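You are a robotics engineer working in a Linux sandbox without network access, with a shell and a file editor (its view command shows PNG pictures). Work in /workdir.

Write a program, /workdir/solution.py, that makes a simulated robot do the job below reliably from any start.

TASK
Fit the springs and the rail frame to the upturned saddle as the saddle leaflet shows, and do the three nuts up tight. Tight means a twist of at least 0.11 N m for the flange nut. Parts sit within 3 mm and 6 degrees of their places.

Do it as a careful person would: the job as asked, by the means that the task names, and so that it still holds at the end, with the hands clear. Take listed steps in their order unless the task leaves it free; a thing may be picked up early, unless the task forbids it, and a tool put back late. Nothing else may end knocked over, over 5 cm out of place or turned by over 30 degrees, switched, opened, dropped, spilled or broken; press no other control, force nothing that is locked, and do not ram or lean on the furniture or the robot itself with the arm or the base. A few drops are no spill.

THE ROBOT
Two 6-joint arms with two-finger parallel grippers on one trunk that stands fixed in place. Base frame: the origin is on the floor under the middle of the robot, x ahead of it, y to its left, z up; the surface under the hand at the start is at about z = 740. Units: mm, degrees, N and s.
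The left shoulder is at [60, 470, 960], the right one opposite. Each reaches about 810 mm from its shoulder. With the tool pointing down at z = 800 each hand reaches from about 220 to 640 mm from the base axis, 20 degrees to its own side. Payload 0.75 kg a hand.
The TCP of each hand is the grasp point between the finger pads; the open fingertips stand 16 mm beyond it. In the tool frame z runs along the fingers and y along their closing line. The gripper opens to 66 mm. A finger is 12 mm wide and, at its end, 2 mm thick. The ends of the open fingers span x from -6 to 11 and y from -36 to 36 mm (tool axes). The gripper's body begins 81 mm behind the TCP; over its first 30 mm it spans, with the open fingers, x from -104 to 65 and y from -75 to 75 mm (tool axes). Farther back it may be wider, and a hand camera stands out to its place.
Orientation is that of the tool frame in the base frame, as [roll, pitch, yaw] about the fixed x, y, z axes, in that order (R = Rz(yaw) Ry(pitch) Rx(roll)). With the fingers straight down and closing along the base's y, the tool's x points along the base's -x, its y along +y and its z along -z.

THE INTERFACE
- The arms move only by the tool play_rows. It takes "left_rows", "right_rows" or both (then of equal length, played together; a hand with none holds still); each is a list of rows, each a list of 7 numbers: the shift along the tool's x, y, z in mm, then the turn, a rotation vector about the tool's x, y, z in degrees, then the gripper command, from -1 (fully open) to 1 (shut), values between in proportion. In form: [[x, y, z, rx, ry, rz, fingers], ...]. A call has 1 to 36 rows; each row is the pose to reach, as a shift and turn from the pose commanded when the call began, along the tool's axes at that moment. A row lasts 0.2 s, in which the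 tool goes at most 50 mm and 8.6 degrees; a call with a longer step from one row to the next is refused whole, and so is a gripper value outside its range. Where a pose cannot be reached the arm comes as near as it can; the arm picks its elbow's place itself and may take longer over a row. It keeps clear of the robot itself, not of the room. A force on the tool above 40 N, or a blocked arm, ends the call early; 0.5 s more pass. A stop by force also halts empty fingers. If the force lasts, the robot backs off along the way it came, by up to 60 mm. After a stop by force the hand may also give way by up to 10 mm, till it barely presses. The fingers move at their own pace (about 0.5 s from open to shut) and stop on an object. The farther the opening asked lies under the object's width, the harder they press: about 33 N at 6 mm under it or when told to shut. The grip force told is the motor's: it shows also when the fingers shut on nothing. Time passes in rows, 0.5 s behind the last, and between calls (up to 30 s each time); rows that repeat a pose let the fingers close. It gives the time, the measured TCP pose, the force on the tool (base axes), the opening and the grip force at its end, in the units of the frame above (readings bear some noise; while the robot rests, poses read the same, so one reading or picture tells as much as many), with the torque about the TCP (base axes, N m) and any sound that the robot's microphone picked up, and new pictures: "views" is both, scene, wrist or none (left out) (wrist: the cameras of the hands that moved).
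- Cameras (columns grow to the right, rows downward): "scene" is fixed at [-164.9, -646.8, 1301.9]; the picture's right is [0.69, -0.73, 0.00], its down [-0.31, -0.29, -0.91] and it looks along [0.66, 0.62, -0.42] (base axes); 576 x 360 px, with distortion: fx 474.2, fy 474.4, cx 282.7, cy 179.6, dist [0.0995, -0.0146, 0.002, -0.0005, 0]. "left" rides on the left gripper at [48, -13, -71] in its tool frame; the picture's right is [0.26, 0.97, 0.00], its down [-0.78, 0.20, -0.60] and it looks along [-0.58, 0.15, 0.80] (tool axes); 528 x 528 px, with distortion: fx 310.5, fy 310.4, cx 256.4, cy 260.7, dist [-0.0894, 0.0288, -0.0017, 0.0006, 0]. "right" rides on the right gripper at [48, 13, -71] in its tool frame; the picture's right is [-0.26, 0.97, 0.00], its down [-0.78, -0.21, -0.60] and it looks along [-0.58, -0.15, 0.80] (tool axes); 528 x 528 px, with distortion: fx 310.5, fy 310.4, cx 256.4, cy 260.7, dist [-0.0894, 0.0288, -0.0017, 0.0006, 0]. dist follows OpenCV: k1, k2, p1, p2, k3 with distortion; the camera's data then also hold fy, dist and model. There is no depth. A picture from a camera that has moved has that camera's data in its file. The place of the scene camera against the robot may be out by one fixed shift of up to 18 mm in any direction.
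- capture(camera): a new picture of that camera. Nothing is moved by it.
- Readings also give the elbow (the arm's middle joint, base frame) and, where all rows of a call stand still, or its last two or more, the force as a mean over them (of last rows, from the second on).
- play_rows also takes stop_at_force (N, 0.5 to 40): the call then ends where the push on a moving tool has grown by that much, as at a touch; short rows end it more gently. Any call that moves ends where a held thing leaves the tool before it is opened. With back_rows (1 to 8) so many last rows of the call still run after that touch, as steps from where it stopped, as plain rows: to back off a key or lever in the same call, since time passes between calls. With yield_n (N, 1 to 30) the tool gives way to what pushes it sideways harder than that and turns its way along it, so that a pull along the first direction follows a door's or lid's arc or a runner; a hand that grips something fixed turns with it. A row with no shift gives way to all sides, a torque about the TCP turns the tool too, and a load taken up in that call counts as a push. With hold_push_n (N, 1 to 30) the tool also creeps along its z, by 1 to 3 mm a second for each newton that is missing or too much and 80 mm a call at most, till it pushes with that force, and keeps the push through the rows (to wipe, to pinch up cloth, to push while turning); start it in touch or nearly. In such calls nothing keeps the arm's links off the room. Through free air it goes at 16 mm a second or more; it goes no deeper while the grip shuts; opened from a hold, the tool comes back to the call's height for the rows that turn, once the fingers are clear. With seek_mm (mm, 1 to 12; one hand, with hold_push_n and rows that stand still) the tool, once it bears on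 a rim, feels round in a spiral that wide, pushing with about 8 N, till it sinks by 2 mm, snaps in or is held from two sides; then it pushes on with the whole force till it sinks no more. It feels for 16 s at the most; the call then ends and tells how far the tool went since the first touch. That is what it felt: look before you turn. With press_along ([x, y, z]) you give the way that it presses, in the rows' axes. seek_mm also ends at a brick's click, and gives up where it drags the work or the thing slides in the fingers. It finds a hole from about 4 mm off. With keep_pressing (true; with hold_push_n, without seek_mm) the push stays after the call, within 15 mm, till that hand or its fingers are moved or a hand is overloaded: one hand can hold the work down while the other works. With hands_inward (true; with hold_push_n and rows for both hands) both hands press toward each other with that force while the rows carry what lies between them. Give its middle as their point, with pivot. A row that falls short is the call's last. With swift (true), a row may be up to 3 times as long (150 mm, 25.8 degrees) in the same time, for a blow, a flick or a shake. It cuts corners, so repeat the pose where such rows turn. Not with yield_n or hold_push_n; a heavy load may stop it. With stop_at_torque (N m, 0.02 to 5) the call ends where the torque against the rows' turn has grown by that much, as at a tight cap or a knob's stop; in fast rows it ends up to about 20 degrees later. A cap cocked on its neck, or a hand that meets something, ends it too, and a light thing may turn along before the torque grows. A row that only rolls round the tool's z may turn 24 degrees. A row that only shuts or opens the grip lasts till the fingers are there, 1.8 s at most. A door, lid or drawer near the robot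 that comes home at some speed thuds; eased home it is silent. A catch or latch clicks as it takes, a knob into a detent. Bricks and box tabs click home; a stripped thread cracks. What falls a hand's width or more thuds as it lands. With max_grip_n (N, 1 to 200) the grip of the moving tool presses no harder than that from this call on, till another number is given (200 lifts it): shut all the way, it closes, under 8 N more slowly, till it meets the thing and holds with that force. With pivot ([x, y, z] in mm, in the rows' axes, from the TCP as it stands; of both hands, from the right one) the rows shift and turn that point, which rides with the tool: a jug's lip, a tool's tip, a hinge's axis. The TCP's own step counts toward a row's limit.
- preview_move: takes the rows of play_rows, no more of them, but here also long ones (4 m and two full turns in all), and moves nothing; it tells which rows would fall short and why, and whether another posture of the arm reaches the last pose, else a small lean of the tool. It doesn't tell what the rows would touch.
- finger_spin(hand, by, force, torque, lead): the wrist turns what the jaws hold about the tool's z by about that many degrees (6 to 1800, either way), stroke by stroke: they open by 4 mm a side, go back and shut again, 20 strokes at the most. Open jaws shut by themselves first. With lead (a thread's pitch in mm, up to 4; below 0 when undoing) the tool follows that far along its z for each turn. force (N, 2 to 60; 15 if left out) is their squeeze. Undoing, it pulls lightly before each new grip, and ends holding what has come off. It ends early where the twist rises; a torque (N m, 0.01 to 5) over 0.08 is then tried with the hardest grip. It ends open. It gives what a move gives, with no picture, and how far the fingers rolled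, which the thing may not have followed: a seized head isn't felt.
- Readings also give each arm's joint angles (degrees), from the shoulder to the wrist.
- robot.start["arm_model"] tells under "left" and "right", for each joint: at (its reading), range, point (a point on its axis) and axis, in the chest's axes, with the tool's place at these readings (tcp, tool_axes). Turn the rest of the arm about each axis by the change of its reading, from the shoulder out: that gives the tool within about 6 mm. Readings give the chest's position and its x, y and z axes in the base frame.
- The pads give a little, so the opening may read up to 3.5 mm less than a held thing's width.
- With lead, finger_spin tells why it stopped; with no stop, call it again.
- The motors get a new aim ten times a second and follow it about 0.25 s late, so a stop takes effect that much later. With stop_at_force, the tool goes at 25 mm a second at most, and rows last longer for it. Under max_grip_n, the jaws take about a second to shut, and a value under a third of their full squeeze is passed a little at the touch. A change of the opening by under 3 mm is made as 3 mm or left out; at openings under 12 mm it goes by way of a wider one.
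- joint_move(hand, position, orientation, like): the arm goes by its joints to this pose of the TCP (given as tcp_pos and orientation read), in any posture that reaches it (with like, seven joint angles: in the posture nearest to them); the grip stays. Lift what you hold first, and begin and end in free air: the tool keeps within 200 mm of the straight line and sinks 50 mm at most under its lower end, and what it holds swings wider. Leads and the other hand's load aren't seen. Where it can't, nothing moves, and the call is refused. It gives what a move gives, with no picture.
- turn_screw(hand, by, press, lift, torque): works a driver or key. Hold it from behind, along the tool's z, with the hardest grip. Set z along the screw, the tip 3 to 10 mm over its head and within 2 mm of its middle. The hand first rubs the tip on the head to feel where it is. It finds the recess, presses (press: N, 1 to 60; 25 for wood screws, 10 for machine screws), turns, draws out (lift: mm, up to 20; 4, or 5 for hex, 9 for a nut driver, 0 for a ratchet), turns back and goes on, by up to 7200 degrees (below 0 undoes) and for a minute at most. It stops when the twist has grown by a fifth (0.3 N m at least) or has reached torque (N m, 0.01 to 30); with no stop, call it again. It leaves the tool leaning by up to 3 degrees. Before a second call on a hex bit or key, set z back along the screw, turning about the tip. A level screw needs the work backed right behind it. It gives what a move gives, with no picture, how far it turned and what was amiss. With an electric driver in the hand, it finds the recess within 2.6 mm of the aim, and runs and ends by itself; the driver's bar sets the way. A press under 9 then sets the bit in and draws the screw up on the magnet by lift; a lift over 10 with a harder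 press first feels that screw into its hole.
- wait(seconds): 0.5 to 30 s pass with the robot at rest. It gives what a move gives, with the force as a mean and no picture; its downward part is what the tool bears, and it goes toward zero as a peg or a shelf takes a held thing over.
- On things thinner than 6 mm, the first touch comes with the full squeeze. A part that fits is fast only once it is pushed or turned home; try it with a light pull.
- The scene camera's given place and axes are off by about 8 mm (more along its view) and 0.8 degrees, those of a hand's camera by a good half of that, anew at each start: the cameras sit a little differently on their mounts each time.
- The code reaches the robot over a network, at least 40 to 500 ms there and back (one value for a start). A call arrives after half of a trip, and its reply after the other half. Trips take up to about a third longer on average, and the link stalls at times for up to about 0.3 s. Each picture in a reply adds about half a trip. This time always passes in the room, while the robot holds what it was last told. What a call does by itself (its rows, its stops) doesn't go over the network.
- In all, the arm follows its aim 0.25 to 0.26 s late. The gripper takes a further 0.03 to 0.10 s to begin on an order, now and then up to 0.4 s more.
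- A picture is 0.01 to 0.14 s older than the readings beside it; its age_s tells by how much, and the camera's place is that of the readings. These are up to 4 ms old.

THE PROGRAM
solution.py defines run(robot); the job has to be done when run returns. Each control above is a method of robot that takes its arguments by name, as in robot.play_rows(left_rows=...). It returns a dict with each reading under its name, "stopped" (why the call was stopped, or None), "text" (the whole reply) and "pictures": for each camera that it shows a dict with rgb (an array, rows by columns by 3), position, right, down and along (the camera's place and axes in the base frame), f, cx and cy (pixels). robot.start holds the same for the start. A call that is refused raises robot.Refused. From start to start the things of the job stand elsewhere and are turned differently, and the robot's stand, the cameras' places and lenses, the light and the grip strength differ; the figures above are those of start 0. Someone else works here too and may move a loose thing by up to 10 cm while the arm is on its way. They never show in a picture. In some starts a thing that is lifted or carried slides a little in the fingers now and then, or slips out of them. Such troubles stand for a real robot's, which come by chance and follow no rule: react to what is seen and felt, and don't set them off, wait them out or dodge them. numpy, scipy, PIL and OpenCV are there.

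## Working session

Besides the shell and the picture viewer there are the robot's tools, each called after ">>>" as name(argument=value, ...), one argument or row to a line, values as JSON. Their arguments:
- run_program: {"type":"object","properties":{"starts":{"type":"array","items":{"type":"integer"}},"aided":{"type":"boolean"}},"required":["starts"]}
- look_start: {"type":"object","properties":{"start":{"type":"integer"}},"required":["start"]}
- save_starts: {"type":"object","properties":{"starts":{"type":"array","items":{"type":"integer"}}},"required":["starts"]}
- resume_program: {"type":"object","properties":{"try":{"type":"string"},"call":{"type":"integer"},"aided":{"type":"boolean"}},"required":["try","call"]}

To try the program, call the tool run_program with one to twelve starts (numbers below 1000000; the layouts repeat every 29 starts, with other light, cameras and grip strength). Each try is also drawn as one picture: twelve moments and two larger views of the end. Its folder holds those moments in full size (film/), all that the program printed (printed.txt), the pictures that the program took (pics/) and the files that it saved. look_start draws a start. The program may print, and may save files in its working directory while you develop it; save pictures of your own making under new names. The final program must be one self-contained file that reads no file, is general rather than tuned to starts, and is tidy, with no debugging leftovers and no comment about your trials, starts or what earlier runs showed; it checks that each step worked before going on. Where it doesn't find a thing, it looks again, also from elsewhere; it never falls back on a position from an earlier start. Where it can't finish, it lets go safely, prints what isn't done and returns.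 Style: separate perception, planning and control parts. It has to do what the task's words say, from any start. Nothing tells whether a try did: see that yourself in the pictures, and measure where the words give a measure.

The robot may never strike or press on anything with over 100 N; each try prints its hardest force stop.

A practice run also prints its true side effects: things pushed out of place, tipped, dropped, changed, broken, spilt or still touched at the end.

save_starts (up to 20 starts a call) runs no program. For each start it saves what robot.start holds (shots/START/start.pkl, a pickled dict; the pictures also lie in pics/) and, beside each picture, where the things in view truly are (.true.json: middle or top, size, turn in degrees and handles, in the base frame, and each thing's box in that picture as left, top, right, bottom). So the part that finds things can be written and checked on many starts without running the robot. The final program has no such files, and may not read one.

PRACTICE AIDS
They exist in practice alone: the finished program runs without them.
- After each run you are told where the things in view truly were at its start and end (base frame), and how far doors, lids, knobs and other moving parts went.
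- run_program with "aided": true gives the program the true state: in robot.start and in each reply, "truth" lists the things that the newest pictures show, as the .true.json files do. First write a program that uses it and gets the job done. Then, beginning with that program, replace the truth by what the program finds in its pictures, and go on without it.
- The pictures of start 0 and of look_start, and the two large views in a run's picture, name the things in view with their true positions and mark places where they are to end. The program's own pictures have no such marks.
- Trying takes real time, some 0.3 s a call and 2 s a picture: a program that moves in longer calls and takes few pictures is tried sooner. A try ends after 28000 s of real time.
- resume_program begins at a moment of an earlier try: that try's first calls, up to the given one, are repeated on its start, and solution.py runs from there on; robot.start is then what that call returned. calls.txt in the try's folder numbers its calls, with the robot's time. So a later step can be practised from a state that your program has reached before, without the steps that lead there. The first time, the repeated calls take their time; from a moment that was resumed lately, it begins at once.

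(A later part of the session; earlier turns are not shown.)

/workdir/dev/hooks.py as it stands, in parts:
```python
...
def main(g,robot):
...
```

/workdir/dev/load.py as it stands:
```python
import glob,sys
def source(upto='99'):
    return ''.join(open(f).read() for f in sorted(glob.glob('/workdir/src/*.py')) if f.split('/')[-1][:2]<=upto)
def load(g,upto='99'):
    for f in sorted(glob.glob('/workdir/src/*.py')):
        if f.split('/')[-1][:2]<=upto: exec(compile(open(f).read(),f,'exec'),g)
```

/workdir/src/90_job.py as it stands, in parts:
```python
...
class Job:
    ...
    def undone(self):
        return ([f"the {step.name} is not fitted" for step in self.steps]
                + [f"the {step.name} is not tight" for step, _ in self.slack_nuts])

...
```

```bash
cd /workdir; cat > dev/short.py <<'EOF'
# the job's first steps only
import sys; sys.path.insert(0,'/workdir/dev')
import load, hooks; load.load(globals())
open('source.py','w').write(load.source())
def run_job(robot):
    job=Job(robot); job.PATIENCE=3; job.steps=job.steps[:int(open('/workdir/tmp/steps.txt').read())]; job.run(); hooks._print('undone',job.undone())
def run(robot): hooks.main(globals(),robot)
EOF
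sed -n 1,290p src/70_planning.py
```

```text
# ======================================================================================
# Planning: where the tool goes
# ======================================================================================

DOWN = np.diag([-1.0, 1.0, -1.0])
LEAST_ELBOW = 24.0


def tool_at(tip, yaw, pitch=0.0):
    """The tool with its fingertips at a point, pointing down and by `pitch` toward `yaw`."""
    rotation = spin(2, yaw) @ spin(1, -pitch) @ DOWN
    return pose(tip - rotation @ FINGERTIP, rotation)


def raised(poses, height):
    return pose((0, 0, height)) @ poses


def excess(values, scale):
    return (np.maximum(values, 0) / scale) ** 2


def strain(arm, tools):
    """How awkward a pose, or each of a stack of poses, is for an arm: 0 is easy, infinite out of reach."""
    joints = arm.joints_for(tools)
    room = np.minimum(joints - arm.linkage.low, arm.linkage.high - joints)
    _, _, elbow, forearm, wrist, roll = joints.T
    on_base = inverse(arm.errors.base) @ tools
    corners = on_base[..., :3, :3] @ arm.hand.corners.T + on_base[..., :3, 3:]
    off_stand = np.maximum(corners[..., 0, :] - STAND_FRONT, corners[..., 2, :] - STAND_TOP).min(-1)
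    reachable = (elbow > LEAST_ELBOW) & (wrist > 14) & (room.min(-1) > 4) & (np.abs(forearm) < 110) & (off_stand > 10)
    cost = excess(45 - elbow, 20) + excess(40 - wrist, 15) + excess(30 - room[..., 5], 25) + (roll / 150) ** 2
    return np.where(reachable, cost + excess(28 - off_stand, 10), np.inf)


def outward(arm, point):
    return bearing(np.subtract(point, arm.shoulder))


def viewpoint(arm, point, distance, turn_by=0.0, lean=-5.0):
    """A pose from which the hand's camera sees the point well clear of the fingers."""
    def option(pitch):
        rotation = tool_at(np.zeros(3), outward(arm, point) + turn_by, pitch)[:3, :3]
        tool = pose(point - rotation @ (arm.mount[:3, 3] * (1, 0, 1) + distance * unit((-0.36, 0, 0.93))), rotation)
        return strain(arm, tool) + ((pitch - lean) / 20) ** 2, tool

    cost, tool = min((option(pitch) for pitch in range(-10, 46, 5)), key=lambda entry: entry[0])
    return tool if np.isfinite(cost) else None


def straight_path(arm, start, end):
    """Joint angles along a straight line of the fingertips. The wrist turns the way its joints allow."""
    first, last = arm.joints_for(start), arm.joints_for(end)
    tips = carry(start, FINGERTIP), carry(end, FINGERTIP)
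    count = 2 + int(max(length(tips[1] - tips[0]) / 8, np.abs(last - first).max() / 2))
    twist = twist_between(start, end)
    path = []
    for share in np.linspace(0, 1, count):
        blend = first + share * (last - first)
        near = length(twist[3:]) < 20 and abs(last[5] - first[5]) < 90
        rotation = turn(share * twist[3:]) @ start[:3, :3] if near else arm.tool_for(blend)[:3, :3]
        joints = arm.joints_for(pose(tips[0] + share * (tips[1] - tips[0]) - rotation @ FINGERTIP, rotation))
        usable = np.abs(joints - blend)[3:].max() < 45 and joints[2] > 12 and abs(joints[5]) < 174
        if not usable:
            return [first + share * (last - first) for share in np.linspace(0, 1, count)]
        path.append(joints)
    return path


def paced(linkage, path, step, swing_step):
    """The path cut into rows of at most so many mm and degrees, with a soft start and end."""
    tools = [linkage.tool(joints) for joints in path]
    twists = np.array([twist_between(a, b) for a, b in zip(tools, tools[1:])])
    costs = np.maximum(np.linalg.norm(twists[:, :3], axis=1) / step, np.linalg.norm(twists[:, 3:], axis=1) / swing_step)
    marks = np.r_[0, np.cumsum(costs + 1e-9)]
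    speeds = next(speeds for speeds in (np.minimum(np.minimum(0.45 * np.arange(1, n + 1), 0.3 * np.arange(n, 0, -1)), 1)
                                        for n in itertools.count(1)) if speeds.sum() >= marks[-1])
    stops = np.cumsum(speeds) / speeds.sum() * marks[-1]
    return np.array([np.interp(stops, marks, column) for column in np.transpose(path)]).T


# ======================================================================================
# Planning: grips, room for the hand, and ways over the obstacles
# ======================================================================================

TIP_HALF_WIDTH = 5.5


def finger_points(corners, opening):
    return np.concatenate([(corners + shift) * mirror for mirror, shift in finger_frames(opening)])


def clearance(hand, tool, openings, balls, between=np.False_):
    """The least gap from the hand to the balls. The fingers ignore those under them or marked as `between`."""
    local = carry(inverse(tool), balls[:, :3])
    gaps = [hull.distance(local) - balls[:, 3] for hull in hand.hulls]
    lowest = carry(tool, finger_points(FINGER_CORNERS[0], openings[0]))[:, 2].min()
    outer = (balls[:, 2] + balls[:, 3] > lowest - 0.8) & ~between
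    for opening in openings:
        folded = np.c_[local[outer, 0], np.abs(local[outer, 1]) - opening / 2, local[outer, 2]]
        gaps += [hull.distance(folded) - balls[outer, 3] for hull in FINGER_HULLS]
    return float(np.concatenate(gaps + [[100.0]]).min())


def floor_gaps(tools, opening):
    """How high the fingers and the hand's body are over the board or the table, for each of a stack of poses."""
    def gaps(points):
        points = points @ tools[:, :3, :3].transpose(0, 2, 1) + tools[:, None, :3, 3]
        return (points[..., 2] - floor_height(points)).min(1)

    return gaps(finger_points(FINGER_CORNERS[0], opening)), gaps(np.r_[HANDS["left"].corners, HANDS["right"].corners])


def pinch(point, yaw, pitch):
    """The tool with the lowest corner of its fingertips level with a point between them."""
    return tool_at(point + TIP_HALF_WIDTH * abs(np.sin(np.radians(pitch))) * Z_AXIS, yaw, pitch)


class Grips:
    """The ways to take a kind of part, as tool poses in its frame.

    spots: where it may be pinched, each with a cost. Grips of one family hold the part alike; `flats` are
    the yaws at which the fingers can close on it; leaning fingers reach `past` the spot.
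    """

    def __init__(self, kind, width, spots, yaws=range(0, 360, 15), pitches=range(0, 41, 5), flats=None, own=None, past=0):
        self.width, self.opening = width, width + (18 if kind.evidence == "coil" else 12)
        tools, costs, families, usable = [], [], [], []
        for (index, (point, cost)), yaw, pitch in itertools.product(enumerate(spots), yaws, pitches):
            tool = pinch(point, yaw, pitch) @ pose(past * abs(np.sin(np.radians(pitch))) * Z_AXIS)
            if own is None or min(clearance(hand, tool, (width, self.opening), own) for hand in HANDS.values()) > 1:
                tools.append(tool)
                costs.append(cost + min((pitch / 25) ** 2, 3.0) + (2.5 if past and pitch < -5 else 0.0))
                families.append((index, pitch, yaw % kind.period if kind.period > 60 else 0))
                usable.append(flats is None or yaw in flats)
        self.tools, self.costs, self.usable = np.array(tools), np.array(costs), np.array(usable)
        self.family = np.unique(families, axis=0, return_inverse=True)[1].ravel()

    def best_of_families(self, costs):
        best = np.full((self.family.max() + 1, len(costs)), np.inf)
        np.minimum.at(best, self.family, costs.T)
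        return best.T


class Berth:
    """A pose at which a part is taken or left, going straight up or down by `rise`.

    costs: of each grip for each arm; taking, leaving: the least of each family for each arm.
    """

    def __init__(self, arms, part, where, rise=40.0, grips=None):
        self.arms, self.part, self.where, self.grips = arms, part, where, grips or GRIPS[part.kind]
        self.tools, self.examined = where @ self.grips.tools, False
        fingers, body = floor_gaps(self.tools, self.grips.opening)
        low = np.where((body > 4) & (fingers > -1), excess(14 - body, 5), np.inf)
        askew = excess(np.abs(self.tools[:, 2, 1]) - 0.15, 0.12)        # one finger higher than the other
        self._set_costs(np.array([strain(arm, self.tools) + strain(arm, raised(self.tools, rise)) for arm in arms])
                        + low + askew + self.grips.costs / 2)

    def _set_costs(self, costs):
        self.costs, self.taking_costs = costs, np.where(self.grips.usable, costs, np.inf)
        self.leaving, self.taking = (self.grips.best_of_families(each) for each in (costs, self.taking_costs))

    def examine(self, scene):
        """Counts the want of room for the hand, and failures of like grips, into the costs."""
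        kind, openings, balls = self.part.kind, (self.grips.width, self.grips.opening), scene.obstacles(but=self.part)
        apart = np.linalg.norm(balls[:, :2] - self.where[:2, 3], axis=1)
        near = (apart < 230) & (balls[:, 2] + balls[:, 3] > self.where[2, 3] - 25)
        beneath = apart[near] < (kind.radius + 3 if kind.period <= 60 and self.where[2, 2] > 0.7 else 0)
        balls, crowding = balls[near], np.full(self.costs.shape, np.inf)
        for which, index in np.argwhere(self.costs < min(self.costs.min() + 8, 15)):
            hand, tool = self.arms[which].hand, self.tools[index]
            gap = min(clearance(hand, raised(tool, z), openings, balls, beneath) for z in (0, 14))
            failures = sum(arm is self.arms[which] and length(twist_between(tool, failed) / (40, 40, 40, 22, 22, 22)) < 1
                           for arm, failed in scene.shunned)
            crowding[which, index] = excess(12 - gap, 5) + excess(2 - gap, 1) + 2 * failures if gap > -1.5 else np.inf
        self._set_costs(self.costs + crowding)
        self.examined = True
        return self

    def grip(self, costs, family):
        return self.grips.tools[np.argmin(np.where(self.grips.family == family, costs, np.inf))]


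def on_axis(*levels):
    return [(z * Z_AXIS, cost) for z, cost in levels]


SPRING_PITCHES = [*range(-40, 66, 5), 80, 90]
GRIPS = {
    LOWER_CUP: Grips(LOWER_CUP, 42, on_axis((-3.5, 0), (0.4, 2))),
    UPPER_CUP: Grips(UPPER_CUP, 42, on_axis((2, 0))),
    LARGE_SPRING: Grips(LARGE_SPRING, 39, on_axis((34, 0), (44, 1)), pitches=SPRING_PITCHES, past=5),
    NOSE_SPRING: Grips(NOSE_SPRING, 23.5, on_axis((20, 0), (31, 1)), range(0, 360, 10), SPRING_PITCHES, past=5),
    BRACE: Grips(BRACE, 16, on_axis((-3.5, 0), (0.4, 2)), (0, 180), range(-20, 46, 5)),
    NUT: Grips(NUT, NUT_FLATS, on_axis((3.5, 0)), pitches=range(0, 31, 5), flats=range(30, 360, 60)),
    FRAME: Grips(FRAME, 28.8, [(TUBE * (1, 1, 0) + z * Z_AXIS, cost) for z, cost in ((6, 0), (14.5, 0.5))],
                 range(0, 360, 10), range(-15, 41, 5), own=np.c_[Body(FRAME.solids[:-1], np.eye(4)).surface()])}
TIPPING_GRIPS = {
    LOWER_CUP: Grips(LOWER_CUP, 42, on_axis((-3.5, 0), (0.4, 2)), pitches=(-40, -35)),
    UPPER_CUP: Grips(UPPER_CUP, 42, on_axis((2, 0)), pitches=(-40, -35)),
    NUT: Grips(NUT, 18, on_axis((-3.3, 0)), range(0, 360, 10), (55, 60, 65, 70, 85, 100, 115, 140, 145, 150), past=6.5)}


class Move:
    """The best way for one arm to carry a part from one berth to another."""

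    def __init__(self, source, target):
        totals = source.taking + target.leaving
        which, self.family = np.unravel_index(np.argmin(totals), totals.shape)
        self.arm, self.source, self.target = source.arms[which], source, target
        self.grip = source.grip(source.taking_costs[which], self.family)
        self.goal = self.goal_at(target)

    def goal_at(self, berth):
        """The part's pose at a berth; a round part may be turned to suit the arm."""
        return berth.where @ berth.grip(berth.costs[berth.arms.index(self.arm)], self.family) @ inverse(self.grip)


def free_poses(scene, part, attitudes, margin, count):
    """Some poses, with these attitudes, at which the part has nothing but the board beneath it and around it."""
    skyline, outline = Skyline(scene.obstacles(but=part), margin), part.at(np.eye(4)).surface()[0][::3]

    def free(where):
        points = carry(where, outline)
        return (np.all(np.abs(points[:, :2]) < BOARD_HALF + 4 - margin) and not floor_height(points).any()
                and skyline.shortfall(points * (1, 1, 0)) <= margin)

    poses = [shifted(attitude, (x, y, 0)) for attitude in attitudes for x in range(-132, 133, 12) for y in range(-340, 341, 17)]
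    shuffled = (poses[index] for index in np.random.default_rng(0).permutation(len(poses)))
    return itertools.islice(filter(free, shuffled), count)


def rests(scene, source):
    """Berths on free parts of the board where the part from a berth can be set down."""
    part, kind = source.part, source.part.kind
    yaws = range(0, kind.period, 20) if kind.period > 60 else [0]
    groups = [[flat_pose(0, 0, 0, yaw) @ (FRAME_LYING if kind is FRAME else np.eye(4)) for yaw in yaws]]
    if part.lying:
        groups.append([tilted(kind, (0, 0, kind.radius), 90, yaw) for yaw in range(0, 360, 30)])
    return [Berth(source.arms, part, where, grips=source.grips)
            for attitudes in groups for where in free_poses(scene, part, attitudes, 8.0, 120)]


def cheapest_route(scene, layers):
    """The cost and the berths of the cheapest route through one berth of each layer."""
    for _ in range(25):
        costs, routes = np.zeros(len(layers[-1])), [[berth] for berth in layers[-1]]
        for here, there in reversed(list(zip(layers, layers[1:]))):
            onward = np.array([berth.leaving.ravel() for berth in there]) + costs[:, None]
            totals = np.array([berth.taking.ravel() for berth in here]) + onward.min(0)
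            nexts = onward.argmin(0)[totals.argmin(1)]
            costs, routes = totals.min(1), [[berth] + routes[index] for berth, index in zip(here, nexts)]
        route = routes[costs.argmin()]
        if np.isinf(costs.min()) or all(berth.examined for berth in route):
            return costs.min(), route
        for berth in {berth for berth in route if not berth.examined}:
            berth.examine(scene)
    return cheapest_route(scene, [[berth for berth in layer if berth.examined] for layer in layers])


def plan_move(scene, arms, parts, where, rise):
    """The first move that brings one of the parts toward a pose, and whether it gets there; None if none does."""
    detour, best_cost, best = 4.0, np.inf, None
    ends = [([Berth(arms, part, start).examine(scene) for start in part.like_poses()],
             [Berth(arms, part, where, rise).examine(scene)]) for part in parts]
    for stops in range(3):
        for sources, targets in ends:
            if best_cost > detour * stops + 1.5:
                between = [rests(scene, sources[0])] * stops if stops else []
                cost, route = cheapest_route(scene, [sources, *between, targets]) if all(between) else (np.inf, None)
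                if cost + detour * stops < best_cost:
                    best_cost, best = cost + detour * stops, (Move(*route[:2]), stops == 0)
    return best


def plan_tipping(scene, arms, parts):
    """The first move toward turning one of the parts over; None if there is none.

    A hand that leans back pinches its flange, swings forward as far as the board allows and lets it go aslant.
    """
    best_cost, best = np.inf, None
    for part in parts:
        tilt, height = (max(angle_between(part.pose[:3, 2], Z_AXIS) - 88, 10), 16) if part.kind is NUT else (112, 40)
        attitudes = [tilted(part.kind, (0, 0, height), tilt, yaw) for yaw in range(0, 360, 20)]
        source, *targets = [Berth(arms, part, where, grips=TIPPING_GRIPS[part.kind])
                            for where in [part.pose, *free_poses(scene, part, attitudes, 20.0, 300)]]
        source.examine(scene)
        for layers in ([[source], targets], [[source], rests(scene, source), targets]):
            cost, route = cheapest_route(scene, layers) if all(layers) else (np.inf, None)
```

```bash
cd /workdir; echo 4 > tmp/steps.txt; cp dev/short.py solution.py; sed -n 1,200p src/40_kit.py
```

```text
# ======================================================================================
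# The kit. Places are in the board's frame: its origin is the middle of its top, y runs
# from the saddle's nose to its rear
# ======================================================================================

TABLE_Z, BOARD_THICKNESS = 740.0, 9.0
BOARD_HALF = np.array([150.0, 370.0])
TABLE_CORNER = np.array([-205.0, 430.0])
STAND_FRONT, STAND_TOP = 175.0, 825.0       # of the robot's own stand, in the base frame
SADDLE_ON_BOARD = flat_pose(-25, 4, 0)
STUD_TIPS = np.array([(-60, 76, 112.2), (60, 76, 112.2), (0, -94.1, 82.0)])     # in the saddle's frame
HOLLOW_FLOOR, PLATE_TOP = 19.6, 23.2
PLATE = mirrored([(0, 67.9), (60.1, 49.9), (82, 55.8), (86.1, 82), (66, 104), (0, 113.9)])
RIM = [(0, -126.5), (11, -123.5), (18.2, -115), (21, -102), (22.4, -81), (25.2, -59), (31.2, -35.4), (43.1, -10),
       (57, 7.3), (78.4, 28.4), (92, 48), (97.2, 66.5), (94.1, 88), (80, 107.8), (59.6, 118.8), (34.3, 124.9),
       (0, 127.3)]
FRAME_ON_POSTS = flat_pose(-40, -241, 35.5)
FRAME_EYES = np.array([(-60, 76, 0), (60, 76, 0), (0, -94.1, -26.6)])
TUBE = np.array([0, -7.1, 25.1])
FRAME_LYING = pose((0, 0, 14.5), turn(9.5 * X_AXIS))
LEAN = 14.5     # of a large spring that stands with one side on the board and the other on the table
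NUT_FLATS, NUT_LEAD = 13.0, 1.25
NUT_SLIDES, NUT_SEATS = 7.3, 15.4       # how far below a stud's tip a nut meets the thread, and its seat


def saddle_body():
    solids = [Skirt(RIM, 28.1, 2.5), Prism(PLATE, 21.2, PLATE_TOP, IRON),
              Prism(box(-15, 15, -114.1, -72.2), 21.5, 22.7, IRON), Disc(0, -94.1, 7, 23, 30, STEEL, edges=())]
    solids += [Disc(x, y, 2.65, 24.2, 24.7, BRASS) for x, y in mirrored([(0, 103.8), (28, 99.8), (10, -110.1)])]
    solids += [Disc(x, y, 4, 30, z - 18, STEEL, edges=()) for x, y, z in STUD_TIPS]
    solids += [Disc(x, y, 4, z - 18, z, STEEL, rounding=0.8, edges=("top", "flank")) for x, y, z in STUD_TIPS]
    return Body(solids, SADDLE_ON_BOARD)


def board_body():
    x, y = BOARD_HALF
    solids = [Prism(box(-x, x, -y, y), -BOARD_THICKNESS, 0, LIGHT, edges=("top",), step=5)]
    solids += [Disc(x - 25, y + 5, 7.3, 0, 24.5, LIGHT, rounding=1.0, edges=("top",))
               for x, y in mirrored([(108.5, 57), (61.8, 130), (38.6, -59.3), (0, -139.8)])]
    solids += [Disc(x, y, 8, 0, z, DARK, edges=("flank",)) for x, y, z in carry(FRAME_ON_POSTS, FRAME_EYES)]
    return Body(solids, np.eye(4))


def surroundings():
    """Points and radii of what is not drawn: the low seats of the parts, the leaflet and what lies beyond it."""
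    def patch(xs, ys, z, radius):
        return [(x, y, z, radius) for x in xs for y in ys]

    seats = patch((-95, -20), (190, 330), 6, 11) + patch((56, 63, 70, 77, 84), (253, 317), 6, 4)
    seats += patch((75,), (-177, -239, -301), 6, 7)
    leaflet = [(176 + 0.53 * z, y, z - 9, 10) for z in range(0, 300, 12) for y in range(-490, -59, 14)]
    beyond = patch(range(200, 300, 14), range(-40, 410, 14), 45, 10) + patch(range(90, 300, 14), range(-560, -499, 14), 30, 10)
    return np.array(seats + leaflet + beyond, float)


def floor_map():
    """The height of the table, the board and the saddle's inside, mm by mm."""
    heights = np.full(2 * FLOOR_HALF, -200.0)
    x, y = BOARD_HALF
    for corners, z in ((box(TABLE_CORNER[0] - 8, FLOOR_HALF[0], -FLOOR_HALF[1], TABLE_CORNER[1] + 8), -BOARD_THICKNESS),
                       (box(-x, x, -y, y), 0.0), (mirrored(RIM) + SADDLE_ON_BOARD[:2, 3], HOLLOW_FLOOR),
                       (PLATE + SADDLE_ON_BOARD[:2, 3], PLATE_TOP)):
        cv2.fillPoly(heights, [np.rint(corners + FLOOR_HALF).astype(np.int32)[:, ::-1]], z)
    return heights


FLOOR_HALF = np.array([450, 750])
FLOOR = floor_map()


def floor_height(points):
    cells = np.clip(np.rint(points[..., :2] + FLOOR_HALF).astype(int), 0, 2 * FLOOR_HALF - 1)
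    return FLOOR[cells[..., 0], cells[..., 1]]


def on_floor(point):
    return np.r_[point[:2], max(floor_height(point), -BOARD_THICKNESS)]


def frame_solids():
    bends = np.array([(56.5, 63.6, 1.2), (46.4, 47.3, 2.8), (21.1, 23.7, 2.7), (21.1, -36.4, 2.2),
                      (9.6, -67.4, -23.8), (3.5, -87.7, -22.6)])
    solids = [Rod(a * (side, 1, 1), b * (side, 1, 1), 3.0, IRON) for side in (-1, 1) for a, b in zip(bends, bends[1:])]
    solids += [Disc(x, y, radius, z, z + 3, IRON, bore=5.5, rounding=0.5, edges=("rim", "bore"))
               for (x, y, z), radius in zip(FRAME_EYES, (11.1, 11.1, 13.1))]
    solids += [Prism(box(x, x + 10.5, -18.7, 4.1), -2, 12.4, STEEL, rounding=1.0) for x in (-24.2, 13.7)]
    return solids + [Disc(0, TUBE[1], 14.4, -4, TUBE[2], STEEL, bore=11.3, rounding=0.4, edges=("top",))]


def hexagon(flats):
    return circle(6)[:, :2] * flats / np.sqrt(3)


def ring_probes(radius, heights, count=10):
    return np.concatenate([circle(count) * radius + z * Z_AXIS for z in heights])


class Kind:
    """A sort of part. Its own frame has z up, as it is fitted.

    period: the yaw after which it looks the same (0: round); evidence: the picture layer that shows it;
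    inside and outside: points where that layer should and should not show something.
    """

    def __init__(self, name, solids, period, evidence, inside, outside, least_score=0.45, least_share=0.5):
        self.name, self.solids, self.period = name, solids, period
        self.least_score, self.least_share = least_score, least_share
        self.evidence, self.inside, self.outside = evidence, np.array(inside, float), np.array(outside, float)
        points, radii = Body(solids, np.eye(4)).surface()
        self.height = float(np.max(points[:, 2] + radii))
        self.radius = float(np.max(np.linalg.norm(points[:, :2], axis=1) + radii))


def cup_kind(name, spigot_up):
    flange, spigot = (0, 3) if spigot_up else (6, 0)
    solids = [Disc(0, 0, 21, flange, flange + 3, IRON, bore=4.5),
              Disc(0, 0, 12.8, spigot, spigot + 6, IRON, bore=4.5),
              Ring(0, 0, 21, flange, flange + 3, CREASE, side=1), Ring(0, 0, 4.5, 0, 9, HOLE, side=-1, step=1.0)]
    solids += [Ring(0, 0, 12.7, 0, 9, CREASE, side=1)] if spigot_up else []
    return Kind(name, solids, 0, "plain grey", np.r_[ring_probes(17, [4]), ring_probes(10, [6], 5)], ring_probes(27, [4]))


def spring_kind(name, radius, height):
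    """Its outline is a little inside its true size, because the chrome mirrors the wood at its edges."""
    levels = np.linspace(4, height - 2, 4)
    solids = [Disc(0, 0, radius - 0.4, 1.7, height + 0.2, COIL, bore=radius - 4.5, rounding=2.0, edges=("rim", "flank")),
              Ring(0, 0, radius - 2.5, 1, height - 1, WIRE)]
    kind = Kind(name, solids, 0, "coil", ring_probes(radius - 3, levels, 8), ring_probes(radius + 7, levels, 8), 0.25, 0.3)
    kind.radius, kind.height = radius, height
    return kind


def brace_kind():
    solids = [Disc(x, 0, 10.8, 0, 4, STEEL, bore=5.0, rounding=0.4, edges=("top",)) for x in (-60, 60)]
    solids.append(Prism(box(-53, 53, -8, 8), 0, 4, STEEL, rounding=0.4, edges=("top",)))
    line = np.linspace(-50, 50, 9)
    return Kind("cross brace", solids, 180, "plain grey",
                [(x, y, 4) for x in line for y in (-4, 4)] + [(x, y, 4) for x in (-61, 61) for y in (-8, 8)],
                [(x, y, 3) for x in line for y in (-14, 14)] + [(x, y, 3) for x in (-77, 77) for y in (-3, 0, 3)])


def frame_kind():
    solids = frame_solids()
    rails = np.concatenate([solid.line[2::5] for solid in solids if isinstance(solid, Rod)])
    eyes = np.concatenate([eye + circle(4) * 8.5 for eye in FRAME_EYES])
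    beside = np.r_[rails + 10 * X_AXIS, rails - 10 * X_AXIS]
    beside = beside[np.linalg.norm(beside[:, None, :2] - np.r_[rails, [TUBE]][:, :2], axis=2).min(1) > 8]
    return Kind("rail frame", solids, 360, "grey", np.r_[rails, eyes, [(-19, -7, 12), (19, -7, 12)]], beside, 0.15)


LOWER_CUP, UPPER_CUP = cup_kind("lower spring cup", True), cup_kind("upper spring cup", False)
LARGE_SPRING, NOSE_SPRING = spring_kind("large spring", 19.8, 60), spring_kind("nose spring", 11.8, 40.5)
FRAME, BRACE = frame_kind(), brace_kind()
NUT = Kind("flange nut", [Disc(0, 0, 9, 0, 2, BRASS, bore=4, step=1.0),
                          Prism(hexagon(NUT_FLATS), 2, 11, BRASS, rounding=0.3, step=1.0)],
           60, "brass", ring_probes(5, [3, 9], 6), ring_probes(15, [6]))


EYES = {BRACE: [(-60, 0, 0), (60, 0, 0)],        # with how much later than the others each meets its stud
        FRAME: np.c_[FRAME_EYES[:, :2], FRAME_EYES[:, 2] + STUD_TIPS[0, 2] - STUD_TIPS[:, 2]]}
SEATS = {LOWER_CUP: [(-95, 190, 8), (-20, 190, 8)], UPPER_CUP: [(-95, 330, 4), (-20, 330, 4)], BRACE: [(70, 285, 9)],
         NUT: [(75, -177, 8), (75, -239, 8), (75, -301, 8)], FRAME: [tuple(FRAME_ON_POSTS[:3, 3])]}


def support_height(kind, point):
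    """The height at which a part of that kind rests there: on its seat, the board or the table."""
    seats = [z for x, y, z in SEATS.get(kind, ()) if length(point[:2] - (x, y)) < 5]
    return seats[0] if seats else float(floor_height(point))


def tilted(kind, middle, tilt, yaw):
    """The pose of a part with its middle at a point, tilted about a level axis that has that yaw."""
    return flat_pose(*middle, yaw) @ pose(rotation=turn(tilt * X_AXIS)) @ pose(-kind.height / 2 * Z_AXIS)


class Part(Body):
    STANDING_SPRING_SHARE = 0.43    # of its outline; a spring on its side can pass for a standing one up to this

    def __init__(self, kind, where):
        super().__init__(kind.solids, where)
        self.kind, self.place = kind, None      # place: its pose in the saddle's frame, once it is fitted

    @property
    def middle(self):
        return carry(self.pose, self.kind.height / 2 * Z_AXIS)

    @property
    def top(self):
        return carry(self.pose, self.kind.height * Z_AXIS)

    @property
    def lying(self):
        return abs(self.pose[2, 2]) < 0.7

    @property
    def upright(self):
        """Whether it lies the right way up; a spring always does."""
        return self.pose[2, 2] > 0.7 or not self.sharp

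    @property
```

>>> run_program(
  starts=[275,273],
  aided=true,
)

```text
start 275: the program ran to its end; ended at 402 s after 124 calls; force stops 0; side effects: none; picture: runs/041_start275/film.png
truly, at the start (base frame, mm): spring cup middle [335.0, 50.0, 761.0], turned -90.0 degrees; spring cup middle [335.0, 190.0, 757.0], turned -90.0 degrees; large coil spring middle [394.0, 253.0, 770.0], turned -91.0 degrees; spring cup middle [410.0, 50.0, 761.0], turned -90.0 degrees; spring cup middle [410.0, 190.0, 757.0], turned -90.0 degrees; large coil spring middle [464.0, 251.0, 770.0], turned 81.0 degrees; small nose spring middle [274.0, 258.0, 760.0], turned -121.0 degrees; rail frame middle [365.0, -443.0, 764.0], turned -6.0 degrees; cross brace middle [500.0, 145.0, 760.0], turned -90.0 degrees; flange nut middle [505.0, -317.0, 762.0], turned -90.0 degrees; flange nut middle [505.0, -379.0, 762.0], turned -90.0 degrees; flange nut middle [505.0, -441.0, 762.0], turned -90.0 degrees; saddle top middle [405.0, -135.0, 805.0], turned -90.0 degrees; saddle board middle [430.0, -140.0, 764.0], turned -90.0 degrees
truly, at the end (base frame, mm): spring cup middle [344.0, -60.0, 776.0], turned -1.0 degrees; spring cup middle [465.0, -60.0, 776.0], turned -150.0 degrees; large coil spring middle [344.0, -59.0, 805.0], turned -61.0 degrees; spring cup middle [410.0, 50.0, 761.0], turned -90.0 degrees; spring cup middle [410.0, 190.0, 757.0], turned -90.0 degrees; large coil spring middle [465.0, -60.0, 805.0], turned 121.0 degrees; small nose spring middle [274.0, 258.0, 760.0], turned -121.0 degrees; rail frame middle [365.0, -443.0, 764.0], turned -6.0 degrees; cross brace middle [500.0, 145.0, 760.0], turned -90.0 degrees; flange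 nut middle [505.0, -317.0, 762.0], turned -90.0 degrees; flange nut middle [505.0, -379.0, 762.0], turned -90.0 degrees; flange nut middle [505.0, -441.0, 762.0], turned -90.0 degrees; saddle board middle [430.0, -140.0, 764.0], turned -90.0 degrees; saddle top middle [404.0, -136.0, 805.0], turned -90.0 degrees; saddle leaflet middle [700.0, -415.0, 873.0], turned -90.0 degrees
undone []
real time 386

start 273: the program ran to its end; ended at 202 s after 76 calls; force stops 0; side effects: none; picture: runs/041_start273/film.png
truly, at the start (base frame, mm): spring cup middle [335.0, 150.0, 761.0], turned -90.0 degrees; spring cup middle [335.0, 290.0, 757.0], turned -90.0 degrees; large coil spring middle [258.0, 126.0, 770.0], turned 134.0 degrees; spring cup middle [410.0, 150.0, 761.0], turned -90.0 degrees; spring cup middle [410.0, 290.0, 757.0], turned -90.0 degrees; large coil spring middle [566.0, 22.0, 779.0], turned -142.0 degrees; small nose spring middle [563.0, 247.0, 769.0], turned 158.0 degrees; rail frame middle [344.0, -305.0, 764.0], turned -78.0 degrees; cross brace middle [500.0, 245.0, 760.0], turned -90.0 degrees; flange nut middle [505.0, -217.0, 762.0], turned -90.0 degrees; flange nut middle [505.0, -279.0, 762.0], turned -90.0 degrees; flange nut middle [505.0, -341.0, 762.0], turned -90.0 degrees; saddle top middle [405.0, -35.0, 805.0], turned -90.0 degrees; saddle board middle [430.0, -40.0, 764.0], turned -90.0 degrees
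truly, at the end (base frame, mm): spring cup middle [345.0, 40.0, 776.0], turned -91.0 degrees; spring cup middle [335.0, 290.0, 757.0], turned -90.0 degrees; large coil spring middle [464.0, 41.0, 805.0], turned 166.0 degrees; spring cup middle [465.0, 41.0, 776.0], turned -60.0 degrees; spring cup middle [410.0, 290.0, 757.0], turned -90.0 degrees; large coil spring middle [345.0, 40.0, 805.0], turned -113.0 degrees; small nose spring middle [563.0, 247.0, 769.0], turned 158.0 degrees; rail frame middle [344.0, -305.0, 764.0], turned -78.0 degrees; cross brace middle [500.0, 245.0, 760.0], turned -90.0 degrees; flange nut middle [505.0, -217.0, 762.0], turned -90.0 degrees; flange nut middle [505.0, -279.0, 762.0], turned -90.0 degrees; flange nut middle [505.0, -341.0, 762.0], turned -90.0 degrees; cage nut middle [540.0, -565.0, 761.0], turned -90.0 degrees; saddle board middle [430.0, -40.0, 764.0], turned -90.0 degrees; cage nut middle [540.0, -630.0, 761.0], turned -90.0 degrees; saddle leaflet middle [700.0, -315.0, 873.0], turned -90.0 degrees
undone []
real time 209
```

```bash
cd /workdir; cp old/solution_035.py solution.py; grep -E "^(PLAN|STEP|SAY|JOB|  FOUND)" runs/041_start275/trace.txt | cut -c1-200; echo; grep -E "^(PLAN|STEP|SAY|JOB|  FOUND)" runs/041_start273/trace.txt | cut -c1-200; echo; awk '/^STEP fit large spring on the far/{p=1} /^STEP fit large spring on the near/{p=0} p' runs/041_start275/trace.txt | grep -v "see#" | cut -c1-190 | head -90; grep -n "class Hand" -A45 src/50_kinematics.py src/30_picture.py src/40_kit.py src/20_solids.py| cut -d- -f3- | head -80
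```

```text
STEP fit lower spring cup on the far stud c0 t0 rt1
JOB survey c0 t0 rt1
  FOUND upper spring cup [-19.6 330.6 4.0] [0 -0 0]
  FOUND upper spring cup [-94.9 330.1 4.0] [0 0 -0]
  FOUND large spring [34.7 392.8 -9.0] [0 -0 0]
  FOUND large spring [-35.4 393.6 -9.0] [0 -0 -0]
PLAN upper spring cup left cost 1.3+4.1 pitch 40->72 yaw -30->10 from [-94.9 330.1 4.0] to [64.1 187.7 41.7]
  FOUND lower spring cup [40.3 184.5 0.0] [0 -0 0]
PLAN lower spring cup right cost 2.4+2.0 pitch 25->25 yaw 75->15 from [40.3 184.5 0.0] to [35.6 80.6 28.0]
STEP fit lower spring cup on the near stud c50 t165 rt161
JOB survey c50 t165 rt161
  FOUND lower spring cup [-94.8 190.1 8.0] [-0 -0 0]
  FOUND large spring [34.7 392.7 -9.0] [-0 0 -0]
  FOUND large spring [-34.5 394.3 -9.0] [-0 0 -0]
PLAN lower spring cup right cost 0.1+1.8 pitch 10->10 yaw 60->150 from [-94.8 190.1 8.0] to [-85.3 80.0 28.0]
STEP fit large spring on the far stud c83 t282 rt266
PLAN large spring left cost 1.9+1.0 pitch 30->30 yaw -105->-60 from [34.7 392.7 -9.0] to [34.8 79.3 26.3]
STEP fit large spring on the near stud c106 t348 rt330
PLAN large spring left cost 0.9+0.2 pitch 15->15 yaw -90->-60 from [-34.5 394.3 -9.0] to [-84.9 80.0 26.3]
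JOB stand_clear c123 t396 rt383
JOB recover c123 t396 rt383

STEP fit lower spring cup on the far stud c0 t0 rt1
JOB survey c0 t0 rt1
  FOUND large spring [-171.9 165.1 -9.0] [0 0 -0]
  FOUND large spring [136.7 61.9 0.0] [-0 0 -0]
  FOUND lower spring cup [-19.5 190.2 8.0] [-0 -0 0]
  FOUND lower spring cup [-94.8 190.2 8.0] [-0 0 -0]
PLAN lower spring cup left cost 0.4+2.0 pitch 15->15 yaw -15->15 from [-19.5 190.2 8.0] to [35.2 80.3 28.0]
STEP fit lower spring cup on the near stud c27 t72 rt74
PLAN lower spring cup left cost 0.0+1.5 pitch 0->0 yaw -30->-30 from [-94.8 190.2 8.0] to [-85.1 80.5 28.0]
STEP fit large spring on the far stud c39 t102 rt112
PLAN large spring left cost 0.3+0.5 pitch 10->10 yaw -75->-45 from [-171.9 165.1 -9.0] to [34.8 80.8 26.3]
STEP fit large spring on the near stud c57 t148 rt158
PLAN large spring left cost 1.3+1.2 pitch 30->30 yaw -45->-15 from [136.7 61.9 0.0] to [-85.2 80.3 26.3]
JOB stand_clear c75 t197 rt207
JOB recover c75 t197 rt207

STEP fit large spring on the far stud c83 t282 rt266
  r c84 t290 rt271 tip [-130.8 -240.5 241.9] err [0.7 0.2 -1.4 -0.1 0.5 0.1] q [20 -96 107 1 80 19] F [-1 -0 -2] tw 0.04 op 53.8
PLAN large spring left cost 1.9+1.0 pitch 30->30 yaw -105->-60 from [34.7 392.7 -9.0] to [34.8 79.3 26.3]
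  l c85 t296 rt275 tip [34.8 391.3 80.5] err [0.5 -0.2 -0.1 0.1 -0.1 -0.2] q [-15 -50 85 -36 58 108] F [1 -0 -1] tw 0.04 op 65.5
    fit(pin_down) #85 share 0.68 n 161 d [-0.1 -1.1 -1.9 0.8 -0.3 0.0] at [34.5 391.5 -10.9] tilt [-0.3 -0.8]
    fit(_resight) #85 share 0.60 n 161 d [0.1 -0.2 0.0 0.0 0.0 0.0] at [34.4 392.1 -9.0] tilt [-0.0 -0.0]
    fit(_resight) #85 share 0.48 n 161 d [-0.6 7.6 0.0 0.0 0.0 0.0] at [33.8 387.6 -4.0] tilt [-0.0 14.3]
  l c86 t298 rt277 tip [35.5 391.4 45.0] err [1.3 0.5 1.2 -0.0 -0.1 0.2] q [-15 -46 86 -39 54 111] F [2 -1 -1] tw 0.03 op 56.6
    fit(pin_down) #86 share 0.59 n 161 d [0.2 -0.1 -0.9 0.9 -0.4 0.0] at [34.6 392.1 -9.9] tilt [-0.4 -0.9]
    fit(_resight) #86 share 0.52 n 161 d [0.3 -0.2 0.0 0.0 0.0 0.0] at [34.6 392.2 -9.0] tilt [0.0 -0.0]
    fit(_resight) #86 share 0.35 n 161 d [1.3 8.6 0.0 0.0 0.0 0.0] at [35.8 390.1 -4.0] tilt [0.0 14.3]
  l c87 t301 rt279 tip [34.7 392.2 26.7] err [0.3 1.2 0.9 0.2 -0.1 -0.1] q [-15 -43 86 -39 52 113] F [1 -0 -1] tw -0.02 op 56.6
  l c88 t303 rt280 tip [33.9 391.8 26.1] err [-0.4 0.9 0.5 0.0 0.0 0.0] q [-15 -43 87 -40 52 113] F [0 -0 -2] tw 0.03 op 56.6
  set_opening 0 c89 t304 rt281 -> 38.2 gf 32.8
  l c90 t306 rt284 tip [33.4 392.4 55.2] err [-0.5 0.4 -1.2 0.1 0.3 -0.0] q [-15 -47 86 -38 55 110] F [4 -2 -5] tw 0.06 op 38.2
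    fit(_find_in_hand) #90 share 0.53 n 121 d [-0.3 0.1 0.1 0.1 0.1 -0.1] at [33.0 392.8 19.9] tilt [0.3 -0.2]
    IN HAND hold [-0.6 -0.3 1.0 0.1 -0.1 -0.0]
  l c91 t311 rt289 tip [34.5 79.6 169.9] err [-1.1 0.5 2.8 -0.2 0.0 -0.1] q [-51 -32 34 -6 56 9] F [-10 12 -3] tw -0.04 op 37.7
  _thread [85.9]
  _align [90.4, 1.2]
  l c92 t313 rt291 tip [36.1 79.5 152.5] err [0.4 0.9 0.6 0.2 0.1 0.1] q [-51 -30 35 -6 54 9] F [-9 12 -4] tw 0.03 op 37.7
    fit(_find_in_hand) #92 share 0.42 n 120 d [0.4 0.1 0.0 0.2 -0.3 0.2] at [35.6 78.3 118.6] tilt [-0.2 0.0]
    IN HAND True hold [-0.7 0.2 1.1 -0.4 -0.1 0.0] miss [-0.6 0.8 -92.3 0.0 0.2 -0.5]
  _dip [15.4]
  l c93 t316 rt294 tip [35.2 80.4 134.7] err [0.5 0.9 -3.7 0.3 0.0 0.1] q [-51 -29 36 -5 54 9] F [-0 1 -3] tw 0.01 op 37.7
    fit(_find_in_hand) #93 share 0.47 n 120 d [0.0 0.1 -0.1 0.2 -0.2 0.1] at [34.4 81.0 100.6] tilt [0.6 -1.3]
    IN HAND True hold [-0.5 0.2 1.1 -0.5 -0.0 0.0] miss [0.6 -2.3 -74.3 -1.4 -0.6 -0.5]
  _thread [6.0]
  _align [10.5, 1.2]
  l c94 t320 rt299 tip [35.7 78.4 67.4] err [-0.5 0.6 -4.3 0.3 0.2 -0.2] q [-51 -25 42 -7 43 11] F [7 -10 -2] tw -0.06 op 37.7
    fit(_find_in_hand) #94 share 0.49 n 110 d [0.0 0.1 -0.0 0.1 -0.0 0.0] at [34.2 77.3 34.2] tilt [0.4 -0.2]
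    IN HAND True hold [-0.5 0.1 1.1 -0.4 -0.0 0.0] miss [1.0 1.1 -7.9 -0.2 -0.4 0.3]
  l c95 t321 rt301 tip [35.6 78.2 68.9] err [-0.8 0.9 -3.1 0.3 0.2 0.1] q [-51 -25 42 -7 43 11] F [-5 6 -2] tw -0.06 op 37.7
    fit(_find_in_hand) #95 share 0.50 n 111 d [-0.0 0.0 -0.1 0.0 0.1 -0.0] at [35.3 78.8 32.4] tilt [0.4 -0.3]
    IN HAND True hold [-0.5 0.1 1.2 -0.1 -0.0 -0.0] miss [-0.1 -0.1 -6.1 -0.3 -0.4 0.0]
  l c96 t323 rt303 tip [37.2 77.5 69.6] err [0.9 0.1 -2.5 0.0 0.0 -0.0] q [-51 -25 42 -7 43 11] F [10 -11 -2] tw 0.00 op 37.7
    fit(_find_in_hand) #96 share 0.53 n 112 d [-0.0 0.0 -0.0 0.0 0.1 -0.1] at [36.9 77.8 34.1] tilt [0.1 -0.0]
    IN HAND True hold [-0.5 0.0 1.2 0.0 0.0 -0.0] miss [-1.6 0.8 -7.8 -0.0 -0.1 0.1]
  l c97 t325 rt306 tip [36.1 79.1 66.5] err [-0.2 1.7 -5.5 0.3 0.3 -0.1] q [-51 -25 43 -7 43 11] F [-0 0 -5] tw 0.04 op 37.7
    fit(_find_in_hand) #97 share 0.51 n 112 d [0.0 0.0 -0.0 -0.0 0.1 -0.1] at [36.0 79.3 31.2] tilt [0.4 -0.2]
    IN HAND True hold [-0.5 0.0 1.2 0.1 -0.0 -0.0] miss [-0.7 -0.5 -4.9 -0.2 -0.4 0.1]
  l c98 t327 rt308 tip [37.3 79.2 69.1] err [1.1 1.7 -3.0 0.3 0.3 0.2] q [-51 -25 42 -6 43 10] F [2 -2 -4] tw 0.03 op 37.7
    fit(_find_in_hand) #98 share 0.52 n 113 d [-0.0 -0.0 0.0 -0.0 0.2 -0.1] at [37.0 79.4 33.9] tilt [0.4 -0.2]
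    IN HAND True hold [-0.5 -0.0 1.1 0.2 -0.0 -0.0] miss [-1.7 -0.7 -7.6 -0.2 -0.4 -0.2]
  l c99 t329 rt310 tip [37.4 78.3 69.5] err [1.1 0.9 -2.5 0.1 0.1 0.0] q [-51 -25 42 -6 43 10] F [0 0 -4] tw 0.03 op 37.7
    fit(_find_in_hand) #99 share 0.52 n 112 d [-0.0 -0.0 -0.0 -0.0 0.2 -0.1] at [37.3 78.8 34.2] tilt [0.1 -0.1]
    IN HAND True hold [-0.5 -0.0 1.1 0.2 -0.0 -0.0] miss [-2.0 -0.0 -7.9 -0.1 -0.1 0.1]
  _dip [10.9]
  l c100 t331 rt316 tip [35.5 79.5 62.0] err [-0.4 -1.0 3.5 -0.1 -0.2 -0.1] q [-51 -25 42 -6 43 10] F [-8 8 -2] tw 0.02 op 37.7
    fit(_find_in_hand) #100 share 0.52 n 113 d [0.1 0.0 -0.0 -0.0 0.1 -0.1] at [35.4 80.2 26.6] tilt [0.5 -0.8]
    IN HAND True hold [-0.5 0.1 1.2 0.2 -0.0 -0.0] miss [0.1 -1.2 -0.3 -0.8 -0.5 0.1]
  _lower [4.0]
  _let_go []
  l c101 t333 rt319 tip [36.1 79.0 62.4] err [0.4 -0.5 0.5 -0.1 -0.2 0.1] q [-51 -25 42 -6 43 10] F [6 -8 -3] tw 0.04 op 37.7
  set_opening 57 c102 t334 rt320 -> 56.6 gf 0.0
  l c103 t336 rt321 tip [37.5 78.3 97.6] err [0.6 -0.5 0.3 -0.2 -0.4 0.3] q [-51 -27 41 -5 46 9] F [10 -13 -2] tw 0.01 op 56.6
  l c104 t340 rt324 tip [57.4 144.0 140.7] err [0.4 0.2 1.0 0.1 -0.4 -0.0] q [-37 -24 28 -34 74 74] F [8 -6 -0] tw -0.04 op 65.5
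  l c105 t344 rt327 tip [4.6 120.9 153.8] err [-0.6 0.8 -3.1 0.2 0.2 0.0] q [-53 -36 43 -0 62 -2] F [4 -5 -2] tw -0.03 op 65.5
  l c106 t348 rt330 tip [-31.1 76.3 143.0] err [0.9 0.0 2.9 -0.5 0.2 0.1] q [-68 -24 27 33 76 -77] F [-1 3 -0] tw 0.04 op 65.5
    fit(find_on_saddle) #103 share 0.56 n 609 d [0.8 0.8 -0.2 -0.3 -1.2 0.0] at [35.9 80.0 26.1] tilt [-0.7 -0.4]
  ON SADDLE large spring [0.0 0.0 0.0 0.0 0.0 0.0]
src/40_kit.py:261:class Hand:
    """The gripper's body as convex pieces. Its camera stands to one side, `sign` along y."""

    BLOCKS = (((-26, 26), (-75, 75), (-79, -100)), ((-28, 20), (-23, 23), (-100, -140)),
              ((-36, 36), (-36, 36), (-140, -220)), ((-105, -30), (-27, 27), (-90, -138)))

    def __init__(self, sign):
        camera = list(itertools.product((46, 65), (6, 23), (-69, -88))) + [(22, 9, -86), (22, 2, -86), (22, 5, -94)]
        self.pieces = [np.array(list(itertools.product(*spans)), float) for spans in self.BLOCKS]
        self.pieces.append(np.array(camera, float) * (1, sign, 1))
        self.hulls = [Hull(corners) for corners in self.pieces]
        self.corners = np.concatenate(self.pieces)


HANDS = {"left": Hand(-1), "right": Hand(1)}


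def finger_frames(opening):
    """Maps from the tool's frame to each finger's."""
    return [(np.array([1, side, 1]), np.array([0, opening / 2, 0])) for side in (1, -1)]


def free_of_fingers(picture, mount, opening):
    """Where the picture is not covered by the fingers."""
    columns, rows = picture.size // 4
    grid = np.stack(np.meshgrid(np.arange(columns), np.arange(rows)), -1).reshape(-1, 2) * 4 + 1.5
    rays = picture.rays(grid) @ picture.pose[:3, :3] @ mount[:3, :3].T
    hidden = np.zeros(len(rays), bool)
    for mirror, shift in finger_frames(opening):
        for hull in FINGER_HULLS:
            hidden |= hull.hides(mount[:3, 3] * mirror - shift, rays * mirror, 0.6)
    mask = cv2.resize(hidden.reshape(rows, columns).astype(np.uint8), tuple(picture.size), interpolation=cv2.INTER_NEAREST)
    return cv2.dilate(mask, np.ones((9, 9))) == 0


def finger_edges(picture, mount, opening):
    picture = copy.copy(picture)
    picture.pose, outlines = mount, []
    for mirror, shift in finger_frames(opening):
        ridges = (FINGER_RIDGES + shift) * mirror
        for start, end in ridges:
            line = along(start, end, 1.2)
            outlines.append(grazing(line, unit(end - start), line - ridges.mean((0, 1)), picture.eye, 0))
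    points, normals = (np.concatenate(column) for column in zip(*outlines))
    keep = picture.framed(picture.project(points))
    return Edges(picture, points[keep], normals[keep], np.full(keep.sum(), IRON))
```

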